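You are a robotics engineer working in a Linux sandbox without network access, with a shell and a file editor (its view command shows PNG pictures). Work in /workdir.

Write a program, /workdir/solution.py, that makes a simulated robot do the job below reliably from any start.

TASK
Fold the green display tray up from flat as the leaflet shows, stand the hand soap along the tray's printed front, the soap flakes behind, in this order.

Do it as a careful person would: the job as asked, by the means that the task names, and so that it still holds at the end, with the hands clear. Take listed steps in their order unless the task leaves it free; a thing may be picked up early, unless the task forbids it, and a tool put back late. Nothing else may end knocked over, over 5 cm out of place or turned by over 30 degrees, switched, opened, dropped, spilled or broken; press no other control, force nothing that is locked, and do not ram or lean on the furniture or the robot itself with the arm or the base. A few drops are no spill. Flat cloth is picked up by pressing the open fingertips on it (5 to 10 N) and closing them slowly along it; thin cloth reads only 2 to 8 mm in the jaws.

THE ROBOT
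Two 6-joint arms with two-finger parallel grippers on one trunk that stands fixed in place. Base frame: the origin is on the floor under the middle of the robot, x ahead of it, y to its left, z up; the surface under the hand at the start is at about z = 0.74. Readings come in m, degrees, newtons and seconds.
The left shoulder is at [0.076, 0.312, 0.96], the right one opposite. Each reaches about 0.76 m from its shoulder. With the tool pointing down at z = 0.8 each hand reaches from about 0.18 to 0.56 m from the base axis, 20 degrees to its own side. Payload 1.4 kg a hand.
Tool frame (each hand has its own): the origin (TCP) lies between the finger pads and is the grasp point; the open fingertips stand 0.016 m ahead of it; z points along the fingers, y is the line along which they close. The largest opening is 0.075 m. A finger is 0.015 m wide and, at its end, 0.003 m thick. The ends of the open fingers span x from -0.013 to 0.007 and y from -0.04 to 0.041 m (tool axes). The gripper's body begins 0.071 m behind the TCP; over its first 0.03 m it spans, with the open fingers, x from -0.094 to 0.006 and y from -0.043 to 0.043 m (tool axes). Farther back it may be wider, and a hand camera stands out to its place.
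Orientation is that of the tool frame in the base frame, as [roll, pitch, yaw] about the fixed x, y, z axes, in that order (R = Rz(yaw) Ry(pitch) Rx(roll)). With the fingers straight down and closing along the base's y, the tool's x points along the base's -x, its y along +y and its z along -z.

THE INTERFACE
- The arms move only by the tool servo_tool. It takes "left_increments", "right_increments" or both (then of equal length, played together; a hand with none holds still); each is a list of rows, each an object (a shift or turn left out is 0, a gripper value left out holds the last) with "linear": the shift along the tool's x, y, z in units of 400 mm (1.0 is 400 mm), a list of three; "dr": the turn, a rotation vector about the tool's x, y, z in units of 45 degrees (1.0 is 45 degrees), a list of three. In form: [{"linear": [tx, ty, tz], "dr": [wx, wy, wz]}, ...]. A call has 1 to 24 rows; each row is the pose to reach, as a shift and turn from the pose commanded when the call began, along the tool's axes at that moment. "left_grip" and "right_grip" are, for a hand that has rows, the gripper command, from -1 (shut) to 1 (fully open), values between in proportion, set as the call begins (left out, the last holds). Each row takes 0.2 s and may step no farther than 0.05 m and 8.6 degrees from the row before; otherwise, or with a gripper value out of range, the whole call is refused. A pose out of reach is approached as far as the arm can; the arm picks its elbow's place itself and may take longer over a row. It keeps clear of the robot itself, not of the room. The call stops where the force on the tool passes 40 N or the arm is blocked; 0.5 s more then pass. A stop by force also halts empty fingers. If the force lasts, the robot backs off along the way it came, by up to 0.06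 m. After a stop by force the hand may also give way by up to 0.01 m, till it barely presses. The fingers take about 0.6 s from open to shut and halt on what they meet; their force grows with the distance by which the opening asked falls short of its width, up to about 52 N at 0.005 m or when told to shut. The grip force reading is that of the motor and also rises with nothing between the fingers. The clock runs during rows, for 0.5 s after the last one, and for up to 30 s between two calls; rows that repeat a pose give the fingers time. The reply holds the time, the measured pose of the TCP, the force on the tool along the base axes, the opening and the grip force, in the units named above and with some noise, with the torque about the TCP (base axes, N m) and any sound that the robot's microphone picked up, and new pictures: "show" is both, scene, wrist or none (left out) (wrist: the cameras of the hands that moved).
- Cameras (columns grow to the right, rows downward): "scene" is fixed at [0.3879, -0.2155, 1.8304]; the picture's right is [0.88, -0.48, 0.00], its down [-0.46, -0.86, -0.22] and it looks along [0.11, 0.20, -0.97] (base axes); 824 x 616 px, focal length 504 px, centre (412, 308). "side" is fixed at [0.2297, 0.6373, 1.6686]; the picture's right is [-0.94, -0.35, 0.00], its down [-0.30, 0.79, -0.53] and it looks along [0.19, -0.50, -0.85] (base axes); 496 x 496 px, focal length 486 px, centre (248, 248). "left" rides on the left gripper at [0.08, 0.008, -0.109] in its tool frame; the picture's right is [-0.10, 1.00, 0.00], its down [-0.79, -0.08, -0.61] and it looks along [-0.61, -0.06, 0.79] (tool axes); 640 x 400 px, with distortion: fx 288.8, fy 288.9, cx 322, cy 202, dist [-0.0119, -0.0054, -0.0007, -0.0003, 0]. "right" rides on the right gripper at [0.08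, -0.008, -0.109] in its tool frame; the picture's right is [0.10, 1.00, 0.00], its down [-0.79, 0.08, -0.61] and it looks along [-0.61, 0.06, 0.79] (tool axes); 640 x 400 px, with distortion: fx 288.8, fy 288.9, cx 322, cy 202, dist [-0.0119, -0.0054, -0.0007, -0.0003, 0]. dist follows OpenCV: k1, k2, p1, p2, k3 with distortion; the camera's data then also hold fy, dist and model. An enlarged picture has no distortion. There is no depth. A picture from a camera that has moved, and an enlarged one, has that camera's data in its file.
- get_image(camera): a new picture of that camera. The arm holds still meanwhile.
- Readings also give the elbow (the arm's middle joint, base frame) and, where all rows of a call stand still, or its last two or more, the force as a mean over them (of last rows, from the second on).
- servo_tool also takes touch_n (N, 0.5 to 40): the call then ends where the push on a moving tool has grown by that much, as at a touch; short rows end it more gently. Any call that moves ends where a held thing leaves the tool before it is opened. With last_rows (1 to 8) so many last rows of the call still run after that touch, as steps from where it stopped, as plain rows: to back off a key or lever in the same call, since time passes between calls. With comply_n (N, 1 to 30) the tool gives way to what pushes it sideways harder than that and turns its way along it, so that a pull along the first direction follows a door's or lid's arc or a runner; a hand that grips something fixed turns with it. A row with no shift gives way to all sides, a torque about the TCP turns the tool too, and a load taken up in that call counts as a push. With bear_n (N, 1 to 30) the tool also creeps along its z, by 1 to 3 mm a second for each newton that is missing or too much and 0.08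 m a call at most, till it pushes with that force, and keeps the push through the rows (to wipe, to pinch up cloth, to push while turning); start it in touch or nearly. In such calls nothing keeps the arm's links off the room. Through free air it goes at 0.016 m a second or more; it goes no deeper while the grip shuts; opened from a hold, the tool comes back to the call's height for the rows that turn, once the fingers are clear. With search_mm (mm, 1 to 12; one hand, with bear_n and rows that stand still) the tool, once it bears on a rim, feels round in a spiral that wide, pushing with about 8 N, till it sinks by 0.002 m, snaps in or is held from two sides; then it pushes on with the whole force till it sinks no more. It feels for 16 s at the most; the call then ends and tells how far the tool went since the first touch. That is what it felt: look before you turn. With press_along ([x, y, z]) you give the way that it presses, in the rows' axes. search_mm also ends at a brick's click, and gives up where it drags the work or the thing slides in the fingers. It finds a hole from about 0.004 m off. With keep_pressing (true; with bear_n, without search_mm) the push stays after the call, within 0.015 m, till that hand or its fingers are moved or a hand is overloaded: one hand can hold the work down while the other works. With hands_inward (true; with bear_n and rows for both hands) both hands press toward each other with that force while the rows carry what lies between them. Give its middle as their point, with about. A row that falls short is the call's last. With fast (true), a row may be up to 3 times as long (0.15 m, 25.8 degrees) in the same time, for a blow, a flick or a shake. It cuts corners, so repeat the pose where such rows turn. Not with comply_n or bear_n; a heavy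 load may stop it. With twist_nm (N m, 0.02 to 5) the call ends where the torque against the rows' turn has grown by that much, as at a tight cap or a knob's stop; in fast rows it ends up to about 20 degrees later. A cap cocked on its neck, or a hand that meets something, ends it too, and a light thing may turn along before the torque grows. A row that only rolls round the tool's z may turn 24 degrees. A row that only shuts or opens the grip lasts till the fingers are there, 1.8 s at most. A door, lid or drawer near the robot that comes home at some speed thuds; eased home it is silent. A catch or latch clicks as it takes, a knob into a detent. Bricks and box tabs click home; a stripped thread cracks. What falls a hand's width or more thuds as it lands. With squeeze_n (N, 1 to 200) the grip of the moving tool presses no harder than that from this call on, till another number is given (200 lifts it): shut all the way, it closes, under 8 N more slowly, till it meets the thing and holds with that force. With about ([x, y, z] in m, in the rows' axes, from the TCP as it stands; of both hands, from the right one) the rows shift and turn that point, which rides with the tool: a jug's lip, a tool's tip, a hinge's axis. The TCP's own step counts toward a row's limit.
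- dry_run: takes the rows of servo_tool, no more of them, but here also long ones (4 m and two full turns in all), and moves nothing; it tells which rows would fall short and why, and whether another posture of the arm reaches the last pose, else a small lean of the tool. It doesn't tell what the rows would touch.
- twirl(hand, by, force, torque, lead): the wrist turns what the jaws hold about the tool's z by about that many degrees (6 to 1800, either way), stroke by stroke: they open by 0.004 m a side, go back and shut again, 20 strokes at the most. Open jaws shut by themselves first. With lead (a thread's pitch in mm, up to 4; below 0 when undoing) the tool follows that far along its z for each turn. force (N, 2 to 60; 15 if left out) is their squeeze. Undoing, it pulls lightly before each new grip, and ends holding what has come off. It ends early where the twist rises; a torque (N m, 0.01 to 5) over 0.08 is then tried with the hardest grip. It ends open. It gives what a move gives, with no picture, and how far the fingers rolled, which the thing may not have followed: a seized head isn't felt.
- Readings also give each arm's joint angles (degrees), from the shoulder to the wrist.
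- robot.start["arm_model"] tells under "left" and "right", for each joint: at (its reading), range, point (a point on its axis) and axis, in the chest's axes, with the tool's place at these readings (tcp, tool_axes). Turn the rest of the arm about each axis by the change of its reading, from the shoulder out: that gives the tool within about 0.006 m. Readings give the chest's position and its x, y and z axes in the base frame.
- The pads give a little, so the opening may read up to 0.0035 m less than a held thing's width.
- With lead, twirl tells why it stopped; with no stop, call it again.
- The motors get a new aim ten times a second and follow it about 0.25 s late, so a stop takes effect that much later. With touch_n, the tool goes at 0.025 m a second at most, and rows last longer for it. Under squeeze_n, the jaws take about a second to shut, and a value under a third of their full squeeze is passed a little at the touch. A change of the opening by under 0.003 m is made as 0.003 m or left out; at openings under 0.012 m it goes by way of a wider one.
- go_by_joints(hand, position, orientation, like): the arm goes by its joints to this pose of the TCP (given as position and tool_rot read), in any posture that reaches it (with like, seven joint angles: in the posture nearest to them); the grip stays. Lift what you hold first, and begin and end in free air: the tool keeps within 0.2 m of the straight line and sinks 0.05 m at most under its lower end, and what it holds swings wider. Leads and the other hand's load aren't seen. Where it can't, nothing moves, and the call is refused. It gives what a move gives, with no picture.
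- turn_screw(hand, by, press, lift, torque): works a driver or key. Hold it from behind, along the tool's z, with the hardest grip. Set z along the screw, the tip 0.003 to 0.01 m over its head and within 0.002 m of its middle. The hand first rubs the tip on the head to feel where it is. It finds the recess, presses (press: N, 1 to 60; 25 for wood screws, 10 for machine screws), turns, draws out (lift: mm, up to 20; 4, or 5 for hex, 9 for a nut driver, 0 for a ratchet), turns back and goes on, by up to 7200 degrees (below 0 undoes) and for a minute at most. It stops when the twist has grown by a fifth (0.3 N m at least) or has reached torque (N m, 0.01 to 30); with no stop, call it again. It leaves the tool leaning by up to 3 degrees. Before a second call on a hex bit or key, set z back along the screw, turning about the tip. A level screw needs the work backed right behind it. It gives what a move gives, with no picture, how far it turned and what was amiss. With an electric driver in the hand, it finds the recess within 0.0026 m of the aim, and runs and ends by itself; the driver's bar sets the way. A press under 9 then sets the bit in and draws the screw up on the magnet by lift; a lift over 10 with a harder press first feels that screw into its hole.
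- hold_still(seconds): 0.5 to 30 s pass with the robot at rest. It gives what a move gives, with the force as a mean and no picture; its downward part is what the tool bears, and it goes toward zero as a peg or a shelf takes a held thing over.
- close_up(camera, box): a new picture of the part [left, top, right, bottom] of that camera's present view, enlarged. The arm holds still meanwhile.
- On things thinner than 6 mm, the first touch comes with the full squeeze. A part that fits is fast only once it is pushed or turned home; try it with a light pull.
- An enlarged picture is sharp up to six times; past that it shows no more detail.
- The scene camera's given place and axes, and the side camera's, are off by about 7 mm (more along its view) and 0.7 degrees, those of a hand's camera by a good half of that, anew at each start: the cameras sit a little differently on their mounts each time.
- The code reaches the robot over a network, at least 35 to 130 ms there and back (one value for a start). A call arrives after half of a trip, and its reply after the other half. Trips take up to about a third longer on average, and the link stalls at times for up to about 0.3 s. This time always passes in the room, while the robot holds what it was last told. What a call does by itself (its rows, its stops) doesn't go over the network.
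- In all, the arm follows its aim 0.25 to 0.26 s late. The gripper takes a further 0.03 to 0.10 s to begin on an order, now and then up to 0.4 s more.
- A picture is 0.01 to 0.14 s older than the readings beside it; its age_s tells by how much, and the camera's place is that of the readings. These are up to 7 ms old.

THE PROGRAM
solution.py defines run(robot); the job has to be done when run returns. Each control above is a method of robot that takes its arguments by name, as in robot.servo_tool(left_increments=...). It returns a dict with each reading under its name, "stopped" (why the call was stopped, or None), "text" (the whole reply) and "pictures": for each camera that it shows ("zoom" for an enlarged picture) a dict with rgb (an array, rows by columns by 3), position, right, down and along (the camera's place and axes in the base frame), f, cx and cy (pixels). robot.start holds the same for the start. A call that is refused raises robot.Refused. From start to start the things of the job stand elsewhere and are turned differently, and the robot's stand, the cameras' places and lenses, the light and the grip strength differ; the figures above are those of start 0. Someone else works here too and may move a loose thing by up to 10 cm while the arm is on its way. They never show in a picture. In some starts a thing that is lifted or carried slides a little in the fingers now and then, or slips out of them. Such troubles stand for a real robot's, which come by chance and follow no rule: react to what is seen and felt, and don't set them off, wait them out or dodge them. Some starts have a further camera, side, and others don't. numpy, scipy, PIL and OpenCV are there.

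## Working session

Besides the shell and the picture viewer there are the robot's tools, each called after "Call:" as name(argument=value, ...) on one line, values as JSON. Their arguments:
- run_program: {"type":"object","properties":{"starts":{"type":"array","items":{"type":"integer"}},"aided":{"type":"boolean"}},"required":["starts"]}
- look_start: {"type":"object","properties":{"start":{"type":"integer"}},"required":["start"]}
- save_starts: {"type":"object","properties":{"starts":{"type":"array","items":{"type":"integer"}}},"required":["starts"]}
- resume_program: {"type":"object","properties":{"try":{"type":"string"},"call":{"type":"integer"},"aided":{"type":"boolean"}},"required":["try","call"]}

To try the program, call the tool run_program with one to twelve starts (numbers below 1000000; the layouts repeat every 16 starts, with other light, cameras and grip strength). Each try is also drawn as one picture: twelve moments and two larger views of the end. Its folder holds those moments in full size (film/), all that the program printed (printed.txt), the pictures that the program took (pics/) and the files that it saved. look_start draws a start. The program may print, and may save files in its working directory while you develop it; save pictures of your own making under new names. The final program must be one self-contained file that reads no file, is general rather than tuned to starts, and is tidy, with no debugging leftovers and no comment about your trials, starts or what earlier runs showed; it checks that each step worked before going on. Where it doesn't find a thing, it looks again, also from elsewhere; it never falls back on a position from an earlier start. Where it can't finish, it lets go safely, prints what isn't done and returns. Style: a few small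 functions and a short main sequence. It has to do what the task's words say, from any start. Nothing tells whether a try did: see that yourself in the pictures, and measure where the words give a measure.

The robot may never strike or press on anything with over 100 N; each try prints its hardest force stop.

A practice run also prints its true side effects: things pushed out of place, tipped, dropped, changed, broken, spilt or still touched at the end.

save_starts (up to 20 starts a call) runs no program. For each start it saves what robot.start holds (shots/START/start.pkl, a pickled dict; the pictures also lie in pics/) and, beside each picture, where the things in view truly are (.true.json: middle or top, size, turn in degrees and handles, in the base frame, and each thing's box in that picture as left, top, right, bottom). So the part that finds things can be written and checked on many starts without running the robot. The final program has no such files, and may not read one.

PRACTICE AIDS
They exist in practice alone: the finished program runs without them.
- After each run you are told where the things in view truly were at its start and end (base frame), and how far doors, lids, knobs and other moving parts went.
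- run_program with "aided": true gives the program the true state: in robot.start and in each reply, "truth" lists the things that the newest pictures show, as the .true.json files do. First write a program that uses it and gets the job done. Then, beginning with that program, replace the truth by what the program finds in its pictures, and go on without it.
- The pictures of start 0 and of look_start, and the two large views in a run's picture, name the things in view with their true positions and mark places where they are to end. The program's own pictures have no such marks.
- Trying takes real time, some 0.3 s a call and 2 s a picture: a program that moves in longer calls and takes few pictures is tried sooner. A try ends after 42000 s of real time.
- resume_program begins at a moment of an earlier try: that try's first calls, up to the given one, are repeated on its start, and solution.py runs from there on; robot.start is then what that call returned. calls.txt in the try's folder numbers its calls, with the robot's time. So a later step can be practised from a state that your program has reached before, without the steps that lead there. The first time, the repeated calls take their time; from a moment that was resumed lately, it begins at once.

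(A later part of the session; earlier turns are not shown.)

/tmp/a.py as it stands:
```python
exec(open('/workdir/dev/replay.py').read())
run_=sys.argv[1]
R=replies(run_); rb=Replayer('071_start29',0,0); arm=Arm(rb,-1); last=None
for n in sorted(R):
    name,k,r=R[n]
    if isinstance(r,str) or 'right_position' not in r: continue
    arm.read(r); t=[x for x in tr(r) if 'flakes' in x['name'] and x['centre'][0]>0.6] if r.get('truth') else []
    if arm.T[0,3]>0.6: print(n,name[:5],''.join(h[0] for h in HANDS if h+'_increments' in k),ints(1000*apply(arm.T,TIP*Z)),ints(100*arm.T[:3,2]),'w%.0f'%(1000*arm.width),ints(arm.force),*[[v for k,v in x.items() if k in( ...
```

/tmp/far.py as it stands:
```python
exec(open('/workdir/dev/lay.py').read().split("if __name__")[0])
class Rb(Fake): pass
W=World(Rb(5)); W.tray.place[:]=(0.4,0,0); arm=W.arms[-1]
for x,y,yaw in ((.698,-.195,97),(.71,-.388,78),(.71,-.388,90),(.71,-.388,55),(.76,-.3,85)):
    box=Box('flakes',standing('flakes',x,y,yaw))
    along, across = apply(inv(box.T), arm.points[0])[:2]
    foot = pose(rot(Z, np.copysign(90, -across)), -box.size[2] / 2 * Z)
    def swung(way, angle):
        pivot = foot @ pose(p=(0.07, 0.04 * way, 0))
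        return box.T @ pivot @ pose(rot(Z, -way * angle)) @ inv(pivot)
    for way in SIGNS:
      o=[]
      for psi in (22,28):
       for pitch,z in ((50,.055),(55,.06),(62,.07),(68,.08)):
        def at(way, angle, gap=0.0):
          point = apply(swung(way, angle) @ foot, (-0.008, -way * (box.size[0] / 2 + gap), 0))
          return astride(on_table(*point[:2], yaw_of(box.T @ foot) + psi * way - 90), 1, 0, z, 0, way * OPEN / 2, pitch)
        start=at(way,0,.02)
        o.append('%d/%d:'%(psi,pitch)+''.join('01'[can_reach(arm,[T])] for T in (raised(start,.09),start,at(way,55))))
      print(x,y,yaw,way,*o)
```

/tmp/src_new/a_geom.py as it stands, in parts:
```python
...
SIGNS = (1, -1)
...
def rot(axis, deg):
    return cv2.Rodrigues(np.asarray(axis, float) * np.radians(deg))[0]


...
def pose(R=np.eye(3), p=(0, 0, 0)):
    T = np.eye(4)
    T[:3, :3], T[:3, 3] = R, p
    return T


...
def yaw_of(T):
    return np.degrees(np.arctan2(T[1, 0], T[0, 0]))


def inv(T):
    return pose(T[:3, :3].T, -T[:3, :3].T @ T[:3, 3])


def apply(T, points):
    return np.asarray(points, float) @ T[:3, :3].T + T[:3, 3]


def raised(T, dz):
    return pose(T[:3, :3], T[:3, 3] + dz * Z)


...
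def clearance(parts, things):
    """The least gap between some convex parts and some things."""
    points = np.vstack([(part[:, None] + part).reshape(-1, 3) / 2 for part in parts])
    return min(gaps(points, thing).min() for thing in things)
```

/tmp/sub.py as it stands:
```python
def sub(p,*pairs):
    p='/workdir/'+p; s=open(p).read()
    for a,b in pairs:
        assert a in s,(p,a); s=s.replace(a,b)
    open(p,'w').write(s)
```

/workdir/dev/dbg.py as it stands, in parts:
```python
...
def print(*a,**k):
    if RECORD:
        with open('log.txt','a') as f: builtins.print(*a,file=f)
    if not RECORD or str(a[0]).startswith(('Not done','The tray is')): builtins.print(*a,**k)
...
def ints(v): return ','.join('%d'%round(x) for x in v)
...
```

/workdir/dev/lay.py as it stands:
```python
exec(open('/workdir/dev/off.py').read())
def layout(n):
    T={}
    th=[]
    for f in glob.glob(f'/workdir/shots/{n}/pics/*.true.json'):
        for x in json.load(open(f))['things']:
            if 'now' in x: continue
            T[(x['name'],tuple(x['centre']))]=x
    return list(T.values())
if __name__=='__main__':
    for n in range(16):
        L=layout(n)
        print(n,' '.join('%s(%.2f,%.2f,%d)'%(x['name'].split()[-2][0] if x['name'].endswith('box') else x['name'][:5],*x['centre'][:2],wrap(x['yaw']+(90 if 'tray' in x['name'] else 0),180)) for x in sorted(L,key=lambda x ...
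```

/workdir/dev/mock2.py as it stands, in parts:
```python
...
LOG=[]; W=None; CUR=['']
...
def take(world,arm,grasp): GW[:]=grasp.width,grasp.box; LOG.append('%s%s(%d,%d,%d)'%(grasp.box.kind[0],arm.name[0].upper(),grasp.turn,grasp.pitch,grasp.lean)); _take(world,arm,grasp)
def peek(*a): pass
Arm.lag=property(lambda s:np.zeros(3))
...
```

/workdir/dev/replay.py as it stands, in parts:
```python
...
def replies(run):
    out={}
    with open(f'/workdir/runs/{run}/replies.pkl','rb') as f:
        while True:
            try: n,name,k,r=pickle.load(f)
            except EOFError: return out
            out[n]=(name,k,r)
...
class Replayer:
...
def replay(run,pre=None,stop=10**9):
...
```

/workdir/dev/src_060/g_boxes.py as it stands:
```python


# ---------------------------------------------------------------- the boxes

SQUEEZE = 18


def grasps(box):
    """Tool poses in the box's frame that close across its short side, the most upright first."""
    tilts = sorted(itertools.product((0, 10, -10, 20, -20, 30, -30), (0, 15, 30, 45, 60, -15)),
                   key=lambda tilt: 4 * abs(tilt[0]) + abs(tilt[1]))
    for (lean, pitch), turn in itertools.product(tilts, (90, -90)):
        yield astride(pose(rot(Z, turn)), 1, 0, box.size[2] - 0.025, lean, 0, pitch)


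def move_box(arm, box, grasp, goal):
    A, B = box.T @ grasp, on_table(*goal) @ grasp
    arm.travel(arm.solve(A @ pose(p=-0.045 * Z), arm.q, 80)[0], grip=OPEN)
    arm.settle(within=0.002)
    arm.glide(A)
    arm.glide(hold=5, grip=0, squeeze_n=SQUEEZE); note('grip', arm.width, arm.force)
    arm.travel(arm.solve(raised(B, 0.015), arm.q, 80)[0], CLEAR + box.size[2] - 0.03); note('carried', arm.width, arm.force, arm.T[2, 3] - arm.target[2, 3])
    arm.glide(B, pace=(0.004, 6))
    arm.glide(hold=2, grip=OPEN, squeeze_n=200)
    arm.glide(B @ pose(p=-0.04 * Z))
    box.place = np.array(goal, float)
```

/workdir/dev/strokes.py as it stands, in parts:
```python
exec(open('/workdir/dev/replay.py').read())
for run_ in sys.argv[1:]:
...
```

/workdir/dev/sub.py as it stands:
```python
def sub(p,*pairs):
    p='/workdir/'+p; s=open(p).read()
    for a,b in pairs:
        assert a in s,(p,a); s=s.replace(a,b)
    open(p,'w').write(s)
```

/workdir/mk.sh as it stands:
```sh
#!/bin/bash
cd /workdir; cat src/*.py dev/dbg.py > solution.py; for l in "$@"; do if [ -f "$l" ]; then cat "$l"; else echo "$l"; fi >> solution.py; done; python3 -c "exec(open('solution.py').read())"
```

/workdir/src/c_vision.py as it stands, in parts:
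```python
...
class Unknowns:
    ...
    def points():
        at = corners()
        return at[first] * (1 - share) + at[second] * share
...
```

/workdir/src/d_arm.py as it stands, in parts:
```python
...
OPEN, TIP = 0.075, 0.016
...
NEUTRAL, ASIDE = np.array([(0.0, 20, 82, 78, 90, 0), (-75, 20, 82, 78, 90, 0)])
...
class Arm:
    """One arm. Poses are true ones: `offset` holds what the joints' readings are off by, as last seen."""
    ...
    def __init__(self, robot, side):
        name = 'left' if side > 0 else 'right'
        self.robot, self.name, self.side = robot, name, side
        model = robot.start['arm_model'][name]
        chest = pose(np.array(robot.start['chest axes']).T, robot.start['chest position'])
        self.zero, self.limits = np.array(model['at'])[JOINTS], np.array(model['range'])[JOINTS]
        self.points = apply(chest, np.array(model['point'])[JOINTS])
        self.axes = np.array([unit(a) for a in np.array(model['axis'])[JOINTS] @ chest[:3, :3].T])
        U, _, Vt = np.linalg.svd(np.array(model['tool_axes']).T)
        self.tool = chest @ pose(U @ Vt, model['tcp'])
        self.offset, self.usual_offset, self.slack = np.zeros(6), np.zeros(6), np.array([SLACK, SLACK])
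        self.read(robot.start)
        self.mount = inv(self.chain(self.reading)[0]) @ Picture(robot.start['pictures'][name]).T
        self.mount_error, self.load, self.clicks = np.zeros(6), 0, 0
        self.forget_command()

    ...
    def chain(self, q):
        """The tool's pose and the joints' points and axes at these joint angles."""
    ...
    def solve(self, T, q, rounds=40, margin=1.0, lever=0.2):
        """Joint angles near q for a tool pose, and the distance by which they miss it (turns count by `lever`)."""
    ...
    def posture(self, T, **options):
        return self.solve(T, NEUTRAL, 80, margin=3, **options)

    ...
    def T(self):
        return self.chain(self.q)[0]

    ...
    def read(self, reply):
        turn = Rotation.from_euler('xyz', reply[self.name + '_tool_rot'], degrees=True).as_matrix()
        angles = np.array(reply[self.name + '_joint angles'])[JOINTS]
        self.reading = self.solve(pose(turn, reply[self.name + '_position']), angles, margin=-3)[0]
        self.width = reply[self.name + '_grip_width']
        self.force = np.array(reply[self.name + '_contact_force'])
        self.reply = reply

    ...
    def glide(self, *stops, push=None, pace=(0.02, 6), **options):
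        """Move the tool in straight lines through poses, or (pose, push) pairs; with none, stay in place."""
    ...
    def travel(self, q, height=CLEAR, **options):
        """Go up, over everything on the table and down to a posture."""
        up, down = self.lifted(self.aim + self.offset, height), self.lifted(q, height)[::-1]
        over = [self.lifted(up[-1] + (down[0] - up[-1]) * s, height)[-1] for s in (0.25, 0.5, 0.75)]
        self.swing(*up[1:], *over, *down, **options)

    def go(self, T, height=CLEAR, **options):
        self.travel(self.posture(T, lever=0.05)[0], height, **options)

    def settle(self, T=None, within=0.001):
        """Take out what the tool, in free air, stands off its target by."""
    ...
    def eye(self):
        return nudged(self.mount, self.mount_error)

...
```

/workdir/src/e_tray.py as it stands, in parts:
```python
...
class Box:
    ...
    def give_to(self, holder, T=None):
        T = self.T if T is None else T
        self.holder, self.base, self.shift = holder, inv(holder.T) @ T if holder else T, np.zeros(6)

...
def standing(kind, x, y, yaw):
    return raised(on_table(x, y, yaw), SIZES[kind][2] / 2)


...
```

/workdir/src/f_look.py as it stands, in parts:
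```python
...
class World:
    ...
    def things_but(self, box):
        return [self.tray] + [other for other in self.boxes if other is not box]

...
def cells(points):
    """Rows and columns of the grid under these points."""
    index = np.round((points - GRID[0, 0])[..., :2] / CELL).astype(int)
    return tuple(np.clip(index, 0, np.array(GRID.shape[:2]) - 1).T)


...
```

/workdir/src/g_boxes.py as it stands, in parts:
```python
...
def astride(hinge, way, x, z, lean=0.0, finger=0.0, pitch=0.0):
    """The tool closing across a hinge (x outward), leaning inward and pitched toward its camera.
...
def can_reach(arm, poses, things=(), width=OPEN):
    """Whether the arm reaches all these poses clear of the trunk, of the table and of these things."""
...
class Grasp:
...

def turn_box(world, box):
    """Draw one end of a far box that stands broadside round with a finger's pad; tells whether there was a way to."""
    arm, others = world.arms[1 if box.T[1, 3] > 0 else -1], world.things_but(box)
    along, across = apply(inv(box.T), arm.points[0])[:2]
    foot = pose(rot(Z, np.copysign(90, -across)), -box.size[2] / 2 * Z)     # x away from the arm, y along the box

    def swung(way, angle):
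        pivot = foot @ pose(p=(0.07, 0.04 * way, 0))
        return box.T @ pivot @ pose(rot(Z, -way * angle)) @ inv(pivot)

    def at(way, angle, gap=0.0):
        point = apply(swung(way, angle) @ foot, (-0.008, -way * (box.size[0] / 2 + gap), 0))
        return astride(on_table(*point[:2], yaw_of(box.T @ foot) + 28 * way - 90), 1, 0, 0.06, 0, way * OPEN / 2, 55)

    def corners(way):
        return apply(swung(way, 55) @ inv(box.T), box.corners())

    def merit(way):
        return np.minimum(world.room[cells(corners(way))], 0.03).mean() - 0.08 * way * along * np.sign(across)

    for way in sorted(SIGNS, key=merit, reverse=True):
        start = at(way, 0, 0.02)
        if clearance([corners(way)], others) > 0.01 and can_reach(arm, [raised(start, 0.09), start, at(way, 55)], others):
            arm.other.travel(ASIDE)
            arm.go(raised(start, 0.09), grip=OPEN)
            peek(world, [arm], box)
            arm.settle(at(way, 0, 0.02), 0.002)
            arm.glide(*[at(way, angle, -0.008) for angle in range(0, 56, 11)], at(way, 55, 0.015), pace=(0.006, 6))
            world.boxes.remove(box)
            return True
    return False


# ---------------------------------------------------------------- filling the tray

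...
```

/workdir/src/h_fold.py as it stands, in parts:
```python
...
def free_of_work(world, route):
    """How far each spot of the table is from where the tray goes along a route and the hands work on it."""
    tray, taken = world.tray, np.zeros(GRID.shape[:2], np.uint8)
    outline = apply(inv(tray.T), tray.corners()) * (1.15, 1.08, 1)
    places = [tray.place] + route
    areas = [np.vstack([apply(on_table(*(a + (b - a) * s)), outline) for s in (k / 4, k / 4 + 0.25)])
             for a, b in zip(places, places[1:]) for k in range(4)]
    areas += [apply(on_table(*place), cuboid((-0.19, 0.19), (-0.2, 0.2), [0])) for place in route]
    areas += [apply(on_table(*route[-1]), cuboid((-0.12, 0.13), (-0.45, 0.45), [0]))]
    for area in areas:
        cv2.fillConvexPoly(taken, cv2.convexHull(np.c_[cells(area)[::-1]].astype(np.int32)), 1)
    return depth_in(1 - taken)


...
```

```bash
cd /workdir && sed -i 's/psi \* way - 90), 1, 0, z, 0, way \* OPEN/psi * way + 90), 1, 0, z, 0, -way * OPEN/; s/((50,.055),(55,.06),(62,.07),(68,.08))/((50,.04),(55,.05),(62,.065),(68,.08))/' /tmp/far.py; python3 /tmp/far.py
```

```text
0.698 -0.195 97 1 22/50:111 22/55:111 22/62:111 22/68:111 28/50:111 28/55:111 28/62:111 28/68:111
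0.698 -0.195 97 -1 22/50:111 22/55:111 22/62:111 22/68:111 28/50:111 28/55:111 28/62:111 28/68:111
0.71 -0.388 78 1 22/50:111 22/55:111 22/62:111 22/68:111 28/50:111 28/55:111 28/62:111 28/68:111
0.71 -0.388 78 -1 22/50:111 22/55:111 22/62:111 22/68:111 28/50:111 28/55:111 28/62:111 28/68:111
0.71 -0.388 90 1 22/50:111 22/55:111 22/62:111 22/68:111 28/50:111 28/55:111 28/62:111 28/68:111
0.71 -0.388 90 -1 22/50:111 22/55:111 22/62:111 22/68:111 28/50:111 28/55:111 28/62:111 28/68:111
0.71 -0.388 55 1 22/50:111 22/55:111 22/62:111 22/68:111 28/50:111 28/55:111 28/62:111 28/68:111
0.71 -0.388 55 -1 22/50:001 22/55:001 22/62:011 22/68:111 28/50:001 28/55:001 28/62:001 28/68:001
0.76 -0.3 85 1 22/50:111 22/55:111 22/62:111 22/68:111 28/50:111 28/55:111 28/62:111 28/68:111
0.76 -0.3 85 -1 22/50:011 22/55:111 22/62:111 22/68:111 28/50:001 28/55:011 28/62:111 28/68:111
```

```bash
cd /workdir && python3 - <<'E'
import sys; sys.path.insert(0,'dev')
from sub import sub
sub('src/g_boxes.py',("+ 28 * way - 90), 1, 0, 0.06, 0, way * OPEN / 2, 55)","+ 28 * way + 90), 1, 0, 0.05, 0, -way * OPEN / 2, 55)"))
E
./mk.sh "RESUME='074_start29/pre741'" "TRIES=3"
```

```text
(no output)
```

Call:
resume_program(try="074_start29", call=741, aided=true)

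```text
start 29: the program ran to its end; ended at 1923 s after 95 calls; force stops 0; side effects: none; picture: runs/077_start29/film.png
truly, at the start (base frame, m): green display tray middle [0.462, 0.059, 0.741], turned -24.0 degrees; hand soap box middle [0.632, 0.325, 0.78], turned 54.0 degrees; hand soap box middle [0.399, 0.346, 0.78], turned -80.0 degrees; hand soap box middle [0.516, 0.289, 0.78], turned -154.0 degrees; soap flakes box middle [0.387, -0.252, 0.802], turned 140.0 degrees; soap flakes box middle [0.71, -0.388, 0.802], turned 78.0 degrees; green display tray left front ear middle [0.306, 0.034, 0.741], turned to 0.0 degrees (shut 90.0, open 0.0); green display tray front wall middle [0.426, -0.022, 0.741], turned to 0.0 degrees (shut 90.0, open 0.0); green display tray left outer wall middle [0.339, 0.114, 0.741], turned to 0.0 degrees (shut 90.0, open 0.0); green display tray left wall top middle [0.311, 0.126, 0.741], turned to -0.0 degrees (shut 90.0, open 0.0); green display tray left inner wall middle [0.285, 0.138, 0.741], turned to -0.0 degrees (shut 90.0, open 0.0); green display tray left back ear middle [0.377, 0.192, 0.741], turned to 0.0 degrees (shut 90.0, open 0.0); green display tray right front ear middle [0.547, -0.075, 0.741], turned to 0.0 degrees (shut 90.0, open 0.0); green display tray back wall middle [0.498, 0.139, 0.741], turned to 0.0 degrees (shut 90.0, open 0.0); green display tray right outer wall middle [0.585, 0.003, 0.741], turned to 0.0 degrees (shut 90.0, open 0.0); green display tray right wall top middle [0.612, -0.009, 0.741], turned to 0.0 degrees (shut 90.0, open 0.0)
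truly, at the end (base frame, m): green display tray middle [0.388, 0.005, 0.741], turned -91.0 degrees; hand soap box middle [0.353, -0.06, 0.783], turned -91.0 degrees; hand soap box middle [0.355, 0.069, 0.783], turned 89.0 degrees; hand soap box middle [0.354, 0.004, 0.783], turned 90.0 degrees; soap flakes box middle [0.42, 0.056, 0.805], turned -92.0 degrees; soap flakes box middle [0.413, -0.047, 0.805], turned 89.0 degrees; green display tray right wall top middle [0.386, -0.1, 0.794], turned to 93.5 degrees (shut 90.0, open 0.0); green display tray left wall top middle [0.39, 0.11, 0.794], turned to 93.4 degrees (shut 90.0, open 0.0); green display tray right outer wall middle [0.386, -0.104, 0.768], turned to 89.5 degrees (shut 90.0, open 0.0); green display tray right inner wall middle [0.386, -0.097, 0.768], turned to 85.7 degrees (shut 90.0, open 0.0); green display tray left outer wall middle [0.39, 0.113, 0.768], turned to 89.5 degrees (shut 90.0, open 0.0); green display tray left inner wall middle [0.39, 0.106, 0.768], turned to 85.8 degrees (shut 90.0, open 0.0); green display tray front wall middle [0.326, 0.006, 0.768], turned to 89.4 degrees (shut 90.0, open 0.0); green display tray back wall middle [0.45, 0.004, 0.768], turned to 89.4 degrees (shut 90.0, open 0.0)
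truly, parts that move: green display tray left front ear turns from 90 (shut) to 0 (open) degrees: 0 at the start, 0 to 0 on the way, 0 at the end; green display tray front wall turns from 90 (shut) to 0 (open) degrees: 0 at the start, 0 to 89.4 on the way, 89.4 at the end; green display tray left outer wall turns from 90 (shut) to 0 (open) degrees: 0 at the start, 0 to 89.5 on the way, 89.5 at the end; green display tray left wall top turns from 90 (shut) to 0 (open) degrees: -0 at the start, -0 to 93.4 on the way, 93.4 at the end; green display tray left inner wall turns from 90 (shut) to 0 (open) degrees: -0 at the start, -0 to 85.8 on the way, 85.8 at the end; green display tray left back ear turns from 90 (shut) to 0 (open) degrees: 0 at the start, 0 to 0 on the way, 0 at the end; green display tray right front ear turns from 90 (shut) to 0 (open) degrees: 0 at the start, 0 to 0 on the way, 0 at the end; green display tray back wall turns from 90 (shut) to 0 (open) degrees: 0 at the start, 0 to 89.4 on the way, 89.4 at the end
```

```bash
cd /workdir; cut -c1-110 runs/077_start29/log.txt | grep -v "lag\|^\[" | head -50; python3 /tmp/a.py 077_start29 | head -40
```

```text
== stand flakes box 2 in the tray
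  pk 751 r 1.00 tip 1,2,3 f 1,-2,0,0,0,-1
  box flakes [ 0.7141 -0.3312] 0.49 False
  box flakes [ 0.7244 -0.3246] 0.76 False
== stand flakes box 2 in the tray
  pk 784 r 1.00 tip 0,2,2 f 7,-6,0,0,0,0
Trouble: the fingers did not get round a box
== stand flakes box 2 in the tray
  pk 803 r 1.00 tip 1,0,4 f -5,2,0,0,0,0
  grip 90 65 -8 0.0581
  pk 812 r 0.91 tip 0,1,2 T 0,4,0 f -1,1,2,-1,-5,0
  pk 819 r 0.92 tip 0,0,0 T 0,1,0 f 1,0,2,0,2,0
749 servo r 675,-419,898 80,25,-54 w75 1,0,3 [[0.71, -0.388, 0.802], 78.0, 0]
750 servo r 677,-420,899 81,25,-54 w75 1,1,2 [[0.71, -0.388, 0.802], 78.0, 0]
752 servo r 678,-426,802 80,22,-55 w75 0,1,2 [[0.71, -0.388, 0.802], 78.0, 0]
753 servo r 679,-423,801 80,22,-55 w75 -3,0,3 [[0.71, -0.388, 0.802], 78.0, 0]
754 servo r 670,-303,799 81,21,-55 w75 -10,0,2 [[0.73, -0.315, 0.802], 50.0, 0]
755 servo r 653,-298,803 81,24,-54 w75 8,0,-4 [[0.731, -0.313, 0.802], 49.0, 0]
783 servo r 730,-312,906 62,68,-39 w75 -9,4,0 [[0.731, -0.313, 0.802], 49.0, 0]
785 servo r 734,-318,893 63,67,-39 w75 -8,2,2 [[0.731, -0.313, 0.802], 49.0, 0]
786 servo r 733,-319,887 63,67,-40 w75 -5,1,1 [[0.731, -0.313, 0.802], 49.0, 0]
787 servo r 731,-319,882 62,67,-41 w75 2,0,2 [[0.731, -0.313, 0.802], 49.0, 0]
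788 servo r 726,-318,862 60,68,-42 w75 6,-2,-1 [[0.731, -0.313, 0.802], 48.0, 0]
789 servo r 733,-320,840 61,67,-41 w75 4,0,0 [[0.731, -0.313, 0.802], 48.0, 0]
790 servo r 732,-321,851 62,67,-41 w75 9,-2,-2 [[0.731, -0.313, 0.802], 48.0, 0]
791 servo r 708,-351,875 62,67,-41 w75 11,-4,0 [[0.731, -0.313, 0.802], 48.0, 0]
792 servo l 708,-351,875 62,67,-41 w75 12,-4,0 [[0.731, -0.313, 0.802], 48.0, 0]
793 servo l 708,-351,875 62,67,-41 w75 11,-4,-1 [[0.731, -0.313, 0.802], 48.0, 0]
802 servo r 728,-316,899 65,64,-41 w75 -1,0,4 [[0.731, -0.313, 0.802], 48.0, 0]
804 servo r 726,-318,885 66,63,-40 w75 14,-4,-1 [[0.731, -0.313, 0.802], 48.0, 0]
805 servo r 726,-316,884 66,63,-41 w75 11,-4,-2 [[0.731, -0.313, 0.802], 48.0, 0]
806 servo r 728,-315,884 67,63,-40 w75 -12,3,1 [[0.731, -0.313, 0.802], 48.0, 0]
807 servo r 728,-318,844 65,64,-41 w75 -8,1,2 [[0.731, -0.313, 0.802], 48.0, 0]
808 servo r 729,-318,845 65,64,-41 w58 -14,4,1 [[0.731, -0.312, 0.803], 48.0, 1]
```

```bash
cd /workdir && cat > /tmp/p.py <<'E'
import numpy as np
def Rm(th): return np.array([[np.cos(th),-np.sin(th)],[np.sin(th),np.cos(th)]])
def sim(path,mu,c=50):
    C=np.zeros(2); th=0
    P=np.vstack([np.linspace(a,b,int(np.hypot(*(b-a))*2)+1,endpoint=False) for a,b in zip(path,path[1:])])
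    for p in P:
        R=Rm(th); r=R.T@(p-C)
        if r[1]<-47 or r[0]<-27 or r[1]>-44: continue
        v=(R.T@(p-q) if 'q' in dir() else np.zeros(2))*0+np.array([0,r[1]+47])
        v[0]=r[0]-r0 if 'r0' in dir() else 0
        M=np.eye(2)+np.outer([-r[1],r[0]],[-r[1],r[0]])/c**2; f=np.linalg.solve(M,v)
        if abs(f[0])>mu*f[1]:
            f=np.array([mu*np.sign(f[0]),1]); f*=v[1]/(M@f)[1]
        C+=R@f; th+=(r[0]*f[1]-r[1]*f[0])/c**2; r0=(Rm(th).T@(p-C))[0]
    return '%d(%d,%d)'%(-np.degrees(th),*C)
def arc(piv,x0,top,dy=0): return [np.array([x0,-67.])]+[piv+Rm(-np.radians(a))@(np.array([x0,-39.+dy])-piv) for a in np.linspace(0,top,6)]
if __name__=='__main__':
  for mu in (.1,.3,.5,1):
    print(mu,[sim([p+(e,-5) for p in arc(np.array([70,40.]),-8,55)],mu) for e in (-4,0,4,8,12)])
  for x0,sl,L in ((-8,.3,120),(-8,.4,120),(-8,.5,120),(-12,.3,120),(-12,.4,120),(-4,.5,120)):
    print(x0,sl,L,' | '.join(' '.join(sim([np.array([x0+e,-60.]),np.array([x0+e,-43.]),np.array([x0+e-sl*L,-43+L])],mu) for e in (-6,0,6)) for mu in (.3,.5,1)))
E
python3 /tmp/p.py
```

```text
0.1 ['19(1,35)', '27(5,51)', '38(13,73)', '34(12,79)', '30(9,85)']
0.3 ['48(7,66)', '45(6,73)', '41(5,79)', '36(3,85)', '30(0,91)']
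0.5 ['51(2,71)', '47(1,77)', '42(0,84)', '36(-2,90)', '29(-7,95)']
1 ['52(0,72)', '48(0,78)', '42(0,84)', '36(-3,90)', '29(-7,96)']
-8 0.3 120 41(7,72) 43(7,91) 36(1,106) | 48(5,78) 46(3,94) 39(-2,108) | 55(1,84) 51(0,97) 42(-5,110)
-8 0.4 120 35(2,60) 38(2,75) 40(0,94) | 42(0,65) 46(0,82) 43(-4,98) | 52(-3,72) 53(-5,87) 49(-10,102)
-8 0.5 120 31(0,50) 33(0,63) 35(-2,78) | 38(-3,55) 41(-4,69) 43(-6,85) | 47(-7,61) 50(-9,76) 51(-13,91)
-12 0.3 120 38(6,61) 42(7,78) 41(6,96) | 45(5,67) 49(5,84) 44(1,99) | 54(2,74) 54(1,88) 49(-1,102)
-12 0.4 120 33(2,50) 36(2,65) 39(2,81) | 39(0,56) 44(0,71) 47(-1,88) | 49(-3,62) 53(-4,78) 52(-6,92)
-4 0.5 120 33(0,58) 35(-1,72) 35(-3,89) | 40(-3,64) 42(-5,79) 42(-10,97) | 49(-8,71) 51(-12,86) 48(-17,102)
```

```bash
cd /workdir && cat > /tmp/b.py <<'E'
exec(open('/workdir/dev/replay.py').read())
R=replies('077_start29')
for n in (783,785,786,787,788,789,804,805,806,807,808):
    print(n,R[n][2]['right_joint angles'],len(R[n][1].get('right_increments',[])),ints(400*np.array(R[n][1]['right_increments'][-1]['linear'])),ints(45*np.array(R[n][1]['right_increments'][-1]['dr'])))
arm=Arm(Replayer('071_start29',0,0),-1)
for e in (2,10,20,30,45,82,120,150,160,170,175):
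    T,p,_=arm.chain(np.array([0,20,e,0,90,0.])); print(e,np.linalg.norm(p[3]-p[1]).round(3),np.linalg.norm(p[4]-p[1]).round(3))
E
python3 /tmp/b.py
```

```text
783 [-12.1, 73.8, 0.0, 22.7, 33.9, 37.5, -36.7] 22 8,-264,146 20,-54,33
785 [-12.4, 75.1, 0.0, 23.0, 31.7, 38.1, -36.7] 3 14,-15,4 3,0,-2
786 [-12.5, 77.0, 0.0, 20.1, 33.6, 38.0, -36.7] 1 6,9,0 -2,0,3
787 [-12.6, 77.3, 0.0, 20.1, 34.3, 37.7, -36.7] 1 4,0,1 0,0,1
788 [-12.7, 78.0, 0.0, 22.2, 33.5, 37.6, -36.4] 1 1,0,0 0,0,0
789 [-12.7, 81.4, 0.0, 20.9, 30.6, 37.6, -37.4] 6 29,-6,15 0,0,-2
804 [-11.8, 63.5, 0.0, 48.0, 16.4, 40.9, -40.0] 3 -15,-6,-10 3,0,-3
805 [-11.5, 63.5, 0.0, 48.1, 16.2, 41.5, -40.0] 1 -3,5,6 -1,0,0
806 [-11.5, 63.6, 0.0, 48.4, 15.1, 41.2, -39.9] 1 26,9,14 -2,0,2
807 [-11.9, 68.2, 0.0, 48.0, 12.7, 40.6, -41.0] 6 36,-4,9 0,0,-1
808 [-11.9, 68.1, 0.0, 48.0, 12.5, 40.6, -41.1] 6 0,0,0 0,0,0
2 0.514 0.593
10 0.516 0.597
20 0.515 0.598
30 0.511 0.595
45 0.497 0.581
82 0.427 0.507
120 0.31 0.378
150 0.193 0.249
160 0.15 0.203
170 0.107 0.157
175 0.085 0.135
```

```bash
cd /workdir && python3 - <<'E'
import sys; sys.path.insert(0,'dev')
from sub import sub
s=open('src/g_boxes.py').read()
a=s.index('def turn_box('); b=s.index('# ---------------------------------------------------------------- filling')
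s=s[:a]+'''def turn_box(world, box):
    """Draw one end of a far box that stands broadside round with a finger's pad; tells whether there was a way to."""
    arm, others = world.arms[1 if box.T[1, 3] > 0 else -1], world.things_but(box)
    along, across = apply(inv(box.T), arm.points[0])[:2]
    foot = pose(rot(Z, np.copysign(90, -across)), -box.size[2] / 2 * Z)     # x away from the arm, y along the box

    def at(way, x, y):
        hinge = box.T @ foot @ pose(rot(Z, 90 + 28 * way), (x, way * (y - box.size[0] / 2), 0))
        return astride(hinge, 1, 0, 0.05, 0, -way * OPEN / 2, 55)

    def turned(way):
        return apply(box.T @ foot @ pose(rot(Z, -45 * way), way * 0.09 * Y) @ inv(box.T @ foot), box.corners())

    def merit(way):
        return np.minimum(world.room[cells(turned(way))], 0.03).mean() - 0.08 * way * along * np.sign(across)

    for way in sorted(SIGNS, key=merit, reverse=True):
        start, end = at(way, -0.015, -0.02), at(way, -0.05, 0.13)
        if clearance([turned(way)], others) > 0.01 and can_reach(arm, [raised(start, 0.09), start, end], others):
            arm.other.travel(ASIDE)
            arm.go(raised(start, 0.09), grip=OPEN)
            peek(world, [arm], box)
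            arm.settle(at(way, -0.015, -0.02), 0.002)
            arm.glide(at(way, -0.015, 0.008), at(way, -0.05, 0.13), at(way, -0.07, 0.115), pace=(0.006, 6))
            world.boxes.remove(box)
            return True
    return False


'''+s[b:]
open('src/g_boxes.py','w').write(s)
sub('src/d_arm.py',
("        self.points = apply(chest","        self.limits[2, 0] = 20  # the elbow is never straighter\n        self.points = apply(chest"),
("NEUTRAL, 80, margin=3, **options)","NEUTRAL, 80, margin=(3, 3, 13, 3, 3, 3), **options)"))
sub('dev/mock2.py',("def peek(*a): pass","""_turn=turn_box
def turn_box(world,box):
    GW[1]=box; ok=_turn(world,box)
    if ok:
        arm=world.arms[1 if box.T[1,3]>0 else -1]; way=np.sign(arm.T[1,3]-box.T[1,3]); LOG.append('TURN%d'%way)
        d=box.T[:3,0]*np.sign(box.T[1,0]); box.give_to(None,standing(box.kind,*(box.T[:2,3]+way*.09*d[:2]),yaw_of(box.T)-way*TURN)); world.boxes.append(box)
    return ok
TURN=float(os.environ.get('TURN',40))
def peek(*a): pass"""))
E
(python3 dev/mock2.py 5 13 0 1 2 3 4 6 > /tmp/m1 2>&1 &  python3 dev/mock2.py 7 8 9 10 11 12 14 15 > /tmp/m2 2>&1; wait); cat /tmp/m1 /tmp/m2 | sed 's/\[[^]]*\]>\[[^]]*\]/>/g' | cut -c1-260
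```

```text
5 front -1 OK 10s > fR(90,0,0) > sL(90,30,0) > sL(0,45,0) sL(90,15,0) sL(90,15,8) sL(90,0,0) fR(90,30,0) TURN1 fR(90,65,0) {}
13 front -1 OK 10s > fR(-90,0,0) > sL(90,0,0) > sL(-90,15,0) > sL(90,45,0) sL(90,15,0) sL(90,0,0) sL(-90,15,0) fR(-90,30,0) TURN-1 fR(-90,65,0) {}
0 front -1 OK 8s > fR(90,0,0) > sL(90,0,0) > sL(90,0,0) > sL(90,45,0) sL(90,15,0) sL(90,0,0) sL(90,0,0) fR(-90,30,0) fR(90,30,0) {'roll the right end over': 0.01}
1 front -1 OK 8s > fR(90,-15,-8) > sL(-90,0,0) > sL(90,0,0) > fR(90,0,0) > sL(-90,15,0) sL(90,15,0) sL(-90,0,0) sL(-90,0,0) fR(90,30,0) > fR(90,-15,0) fR(90,15,0) {'trunk raise the near wall': 0.139}
2 front -1 OK 8s > sL(-90,0,0) > fR(90,0,0) > sL(90,0,0) > fR(90,0,0) sL(90,15,0) sL(90,0,0) sL(-90,0,0) fR(90,30,0) fR(90,15,0) {'roll the left end over': 0.007}
3 front 1 OK 7s > sL(-90,0,0) > fR(90,0,0) > sL(-90,0,0) > sL(90,15,0) sL(90,15,0) sL(-90,15,0) sL(-90,0,0) fR(-90,30,0) fR(90,15,0) {'roll the left end over': 0.004}
4 front -1 OK 8s > sL(90,0,0) > sL(90,0,0) > fR(90,0,0) > fR(90,15,0) > sL(90,15,0) sL(90,15,0) sL(90,0,0) sL(90,0,0) fR(90,30,0) fR(90,15,0) {'roll the left end over': 0.006}
6 front 1 OK 9s > fR(-90,0,0) > sL(90,0,0) > sL(-90,0,0) > fR(90,0,0) > sL(-90,55,0) sL(-90,15,0) sL(-90,15,0) sL(90,0,0) fR(90,15,0) fR(-90,15,0) {}
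7 front 1 OK 11s > sL(90,0,0) > fR(90,0,0) > sL(90,0,0) > sL(90,15,0) > fR(-90,0,0) sL(90,15,0) sL(90,15,0) sL(90,0,0) fR(90,15,0) fR(-90,15,0) {'roll the left end over': 0.004}
8 front 1 OK 8s > fR(90,0,0) > sL(90,0,0) > sL(90,0,0) > sL(90,0,0) > fR(90,0,0) sL(90,15,0) sL(90,15,0) sL(90,0,0) fR(90,15,0) fR(90,15,0) {}
9 front -1 OK 10s > sL(90,0,0) > fR(90,0,0) > sL(-90,0,0) > fR(-90,15,0) > sL(90,15,0) sL(-90,15,0) sL(90,0,0) sL(90,0,0) > fR(-90,0,0) fR(-90,30,0) fR(90,15,0) {}
10 front 1 OK 8s > sL(90,0,0) > fR(-90,0,0) > sL(-90,0,0) > sL(90,0,0) > fR(90,30,0) sL(180,15,0) sL(-90,15,0) sL(90,0,0) fR(90,15,0) fR(-90,15,0) {}
11 front 1 OK 9s > fR(90,0,0) > sL(-90,0,0) > fR(-90,15,0) > sL(90,0,0) > sL(-90,30,0) sL(-90,15,0) sL(-90,15,0) sL(90,0,0) fR(-90,15,0) fR(90,15,0) {}
12 front 1 OK 7s > sL(90,0,0) > fR(90,15,0) > sL(90,15,0) > sL(90,30,0) sL(90,15,0) sL(90,15,0) sL(90,0,0) fR(90,15,0) fR(90,15,0) {'raise the near wall': 0.01, 'roll the left end over': 0.005}
14 front -1 OK 7s > sL(90,0,0) > sL(-90,0,0) > fR(90,0,0) > fR(90,0,0) > sL(180,30,0) sL(-90,15,0) sL(90,0,0) sL(90,0,0) fR(90,30,0) fR(90,15,0) {}
15 front -1 OK 9s > fR(90,0,0) > sL(90,0,0) > fR(90,30,0) sL(90,15,0) > sL(0,45,8) sL(90,0,0) sL(90,0,0) fR(90,30,0) fR(90,15,0) {'roll the left end over': 0.008}
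```

```bash
cd /workdir && sed -i 's/cuboid((-0.12, 0.13), (-0.45, 0.45), \[0\])/cuboid((-0.12, 0.15), (-0.45, 0.45), [0])/' src/h_fold.py && (python3 dev/mock2.py 5 13 0 1 2 3 4 6 > /tmp/m1 2>&1 &  python3 dev/mock2.py 7 8 9 10 11 12 14 15 > /tmp/m2 2>&1; wait); cat /tmp/m1 /tmp/m2 | sed 's/\[[^]]*\]>\[[^]]*\]/>/g; s/[sf][LR]([^)]*) //g' | cut -c1-260; ./mk.sh
```

```text
5 front -1 OK 10s > > > TURN1 {}
13 front -1 OK 11s > > > > TURN-1 {}
0 front -1 OK 9s > > > > {'roll the right end over': 0.01}
1 front -1 OK 9s > > > > > > {'trunk raise the near wall': 0.139}
2 front -1 OK 8s > > > > {'roll the left end over': 0.007}
3 front 1 OK 9s > > > > {}
4 front -1 OK 8s > > > > > {}
6 front 1 OK 10s > > > > > {}
7 front 1 OK 8s > > > > > {}
8 front 1 OK 9s > > > > > {}
9 front -1 OK 9s > > > > > > {}
10 front 1 OK 8s > > > > > {}
11 front 1 OK 10s > > > > > {}
12 front 1 OK 8s > > > > {'raise the near wall': 0.01}
14 front -1 OK 8s > > > > > {}
15 front -1 OK 11s > > > > > {}
```

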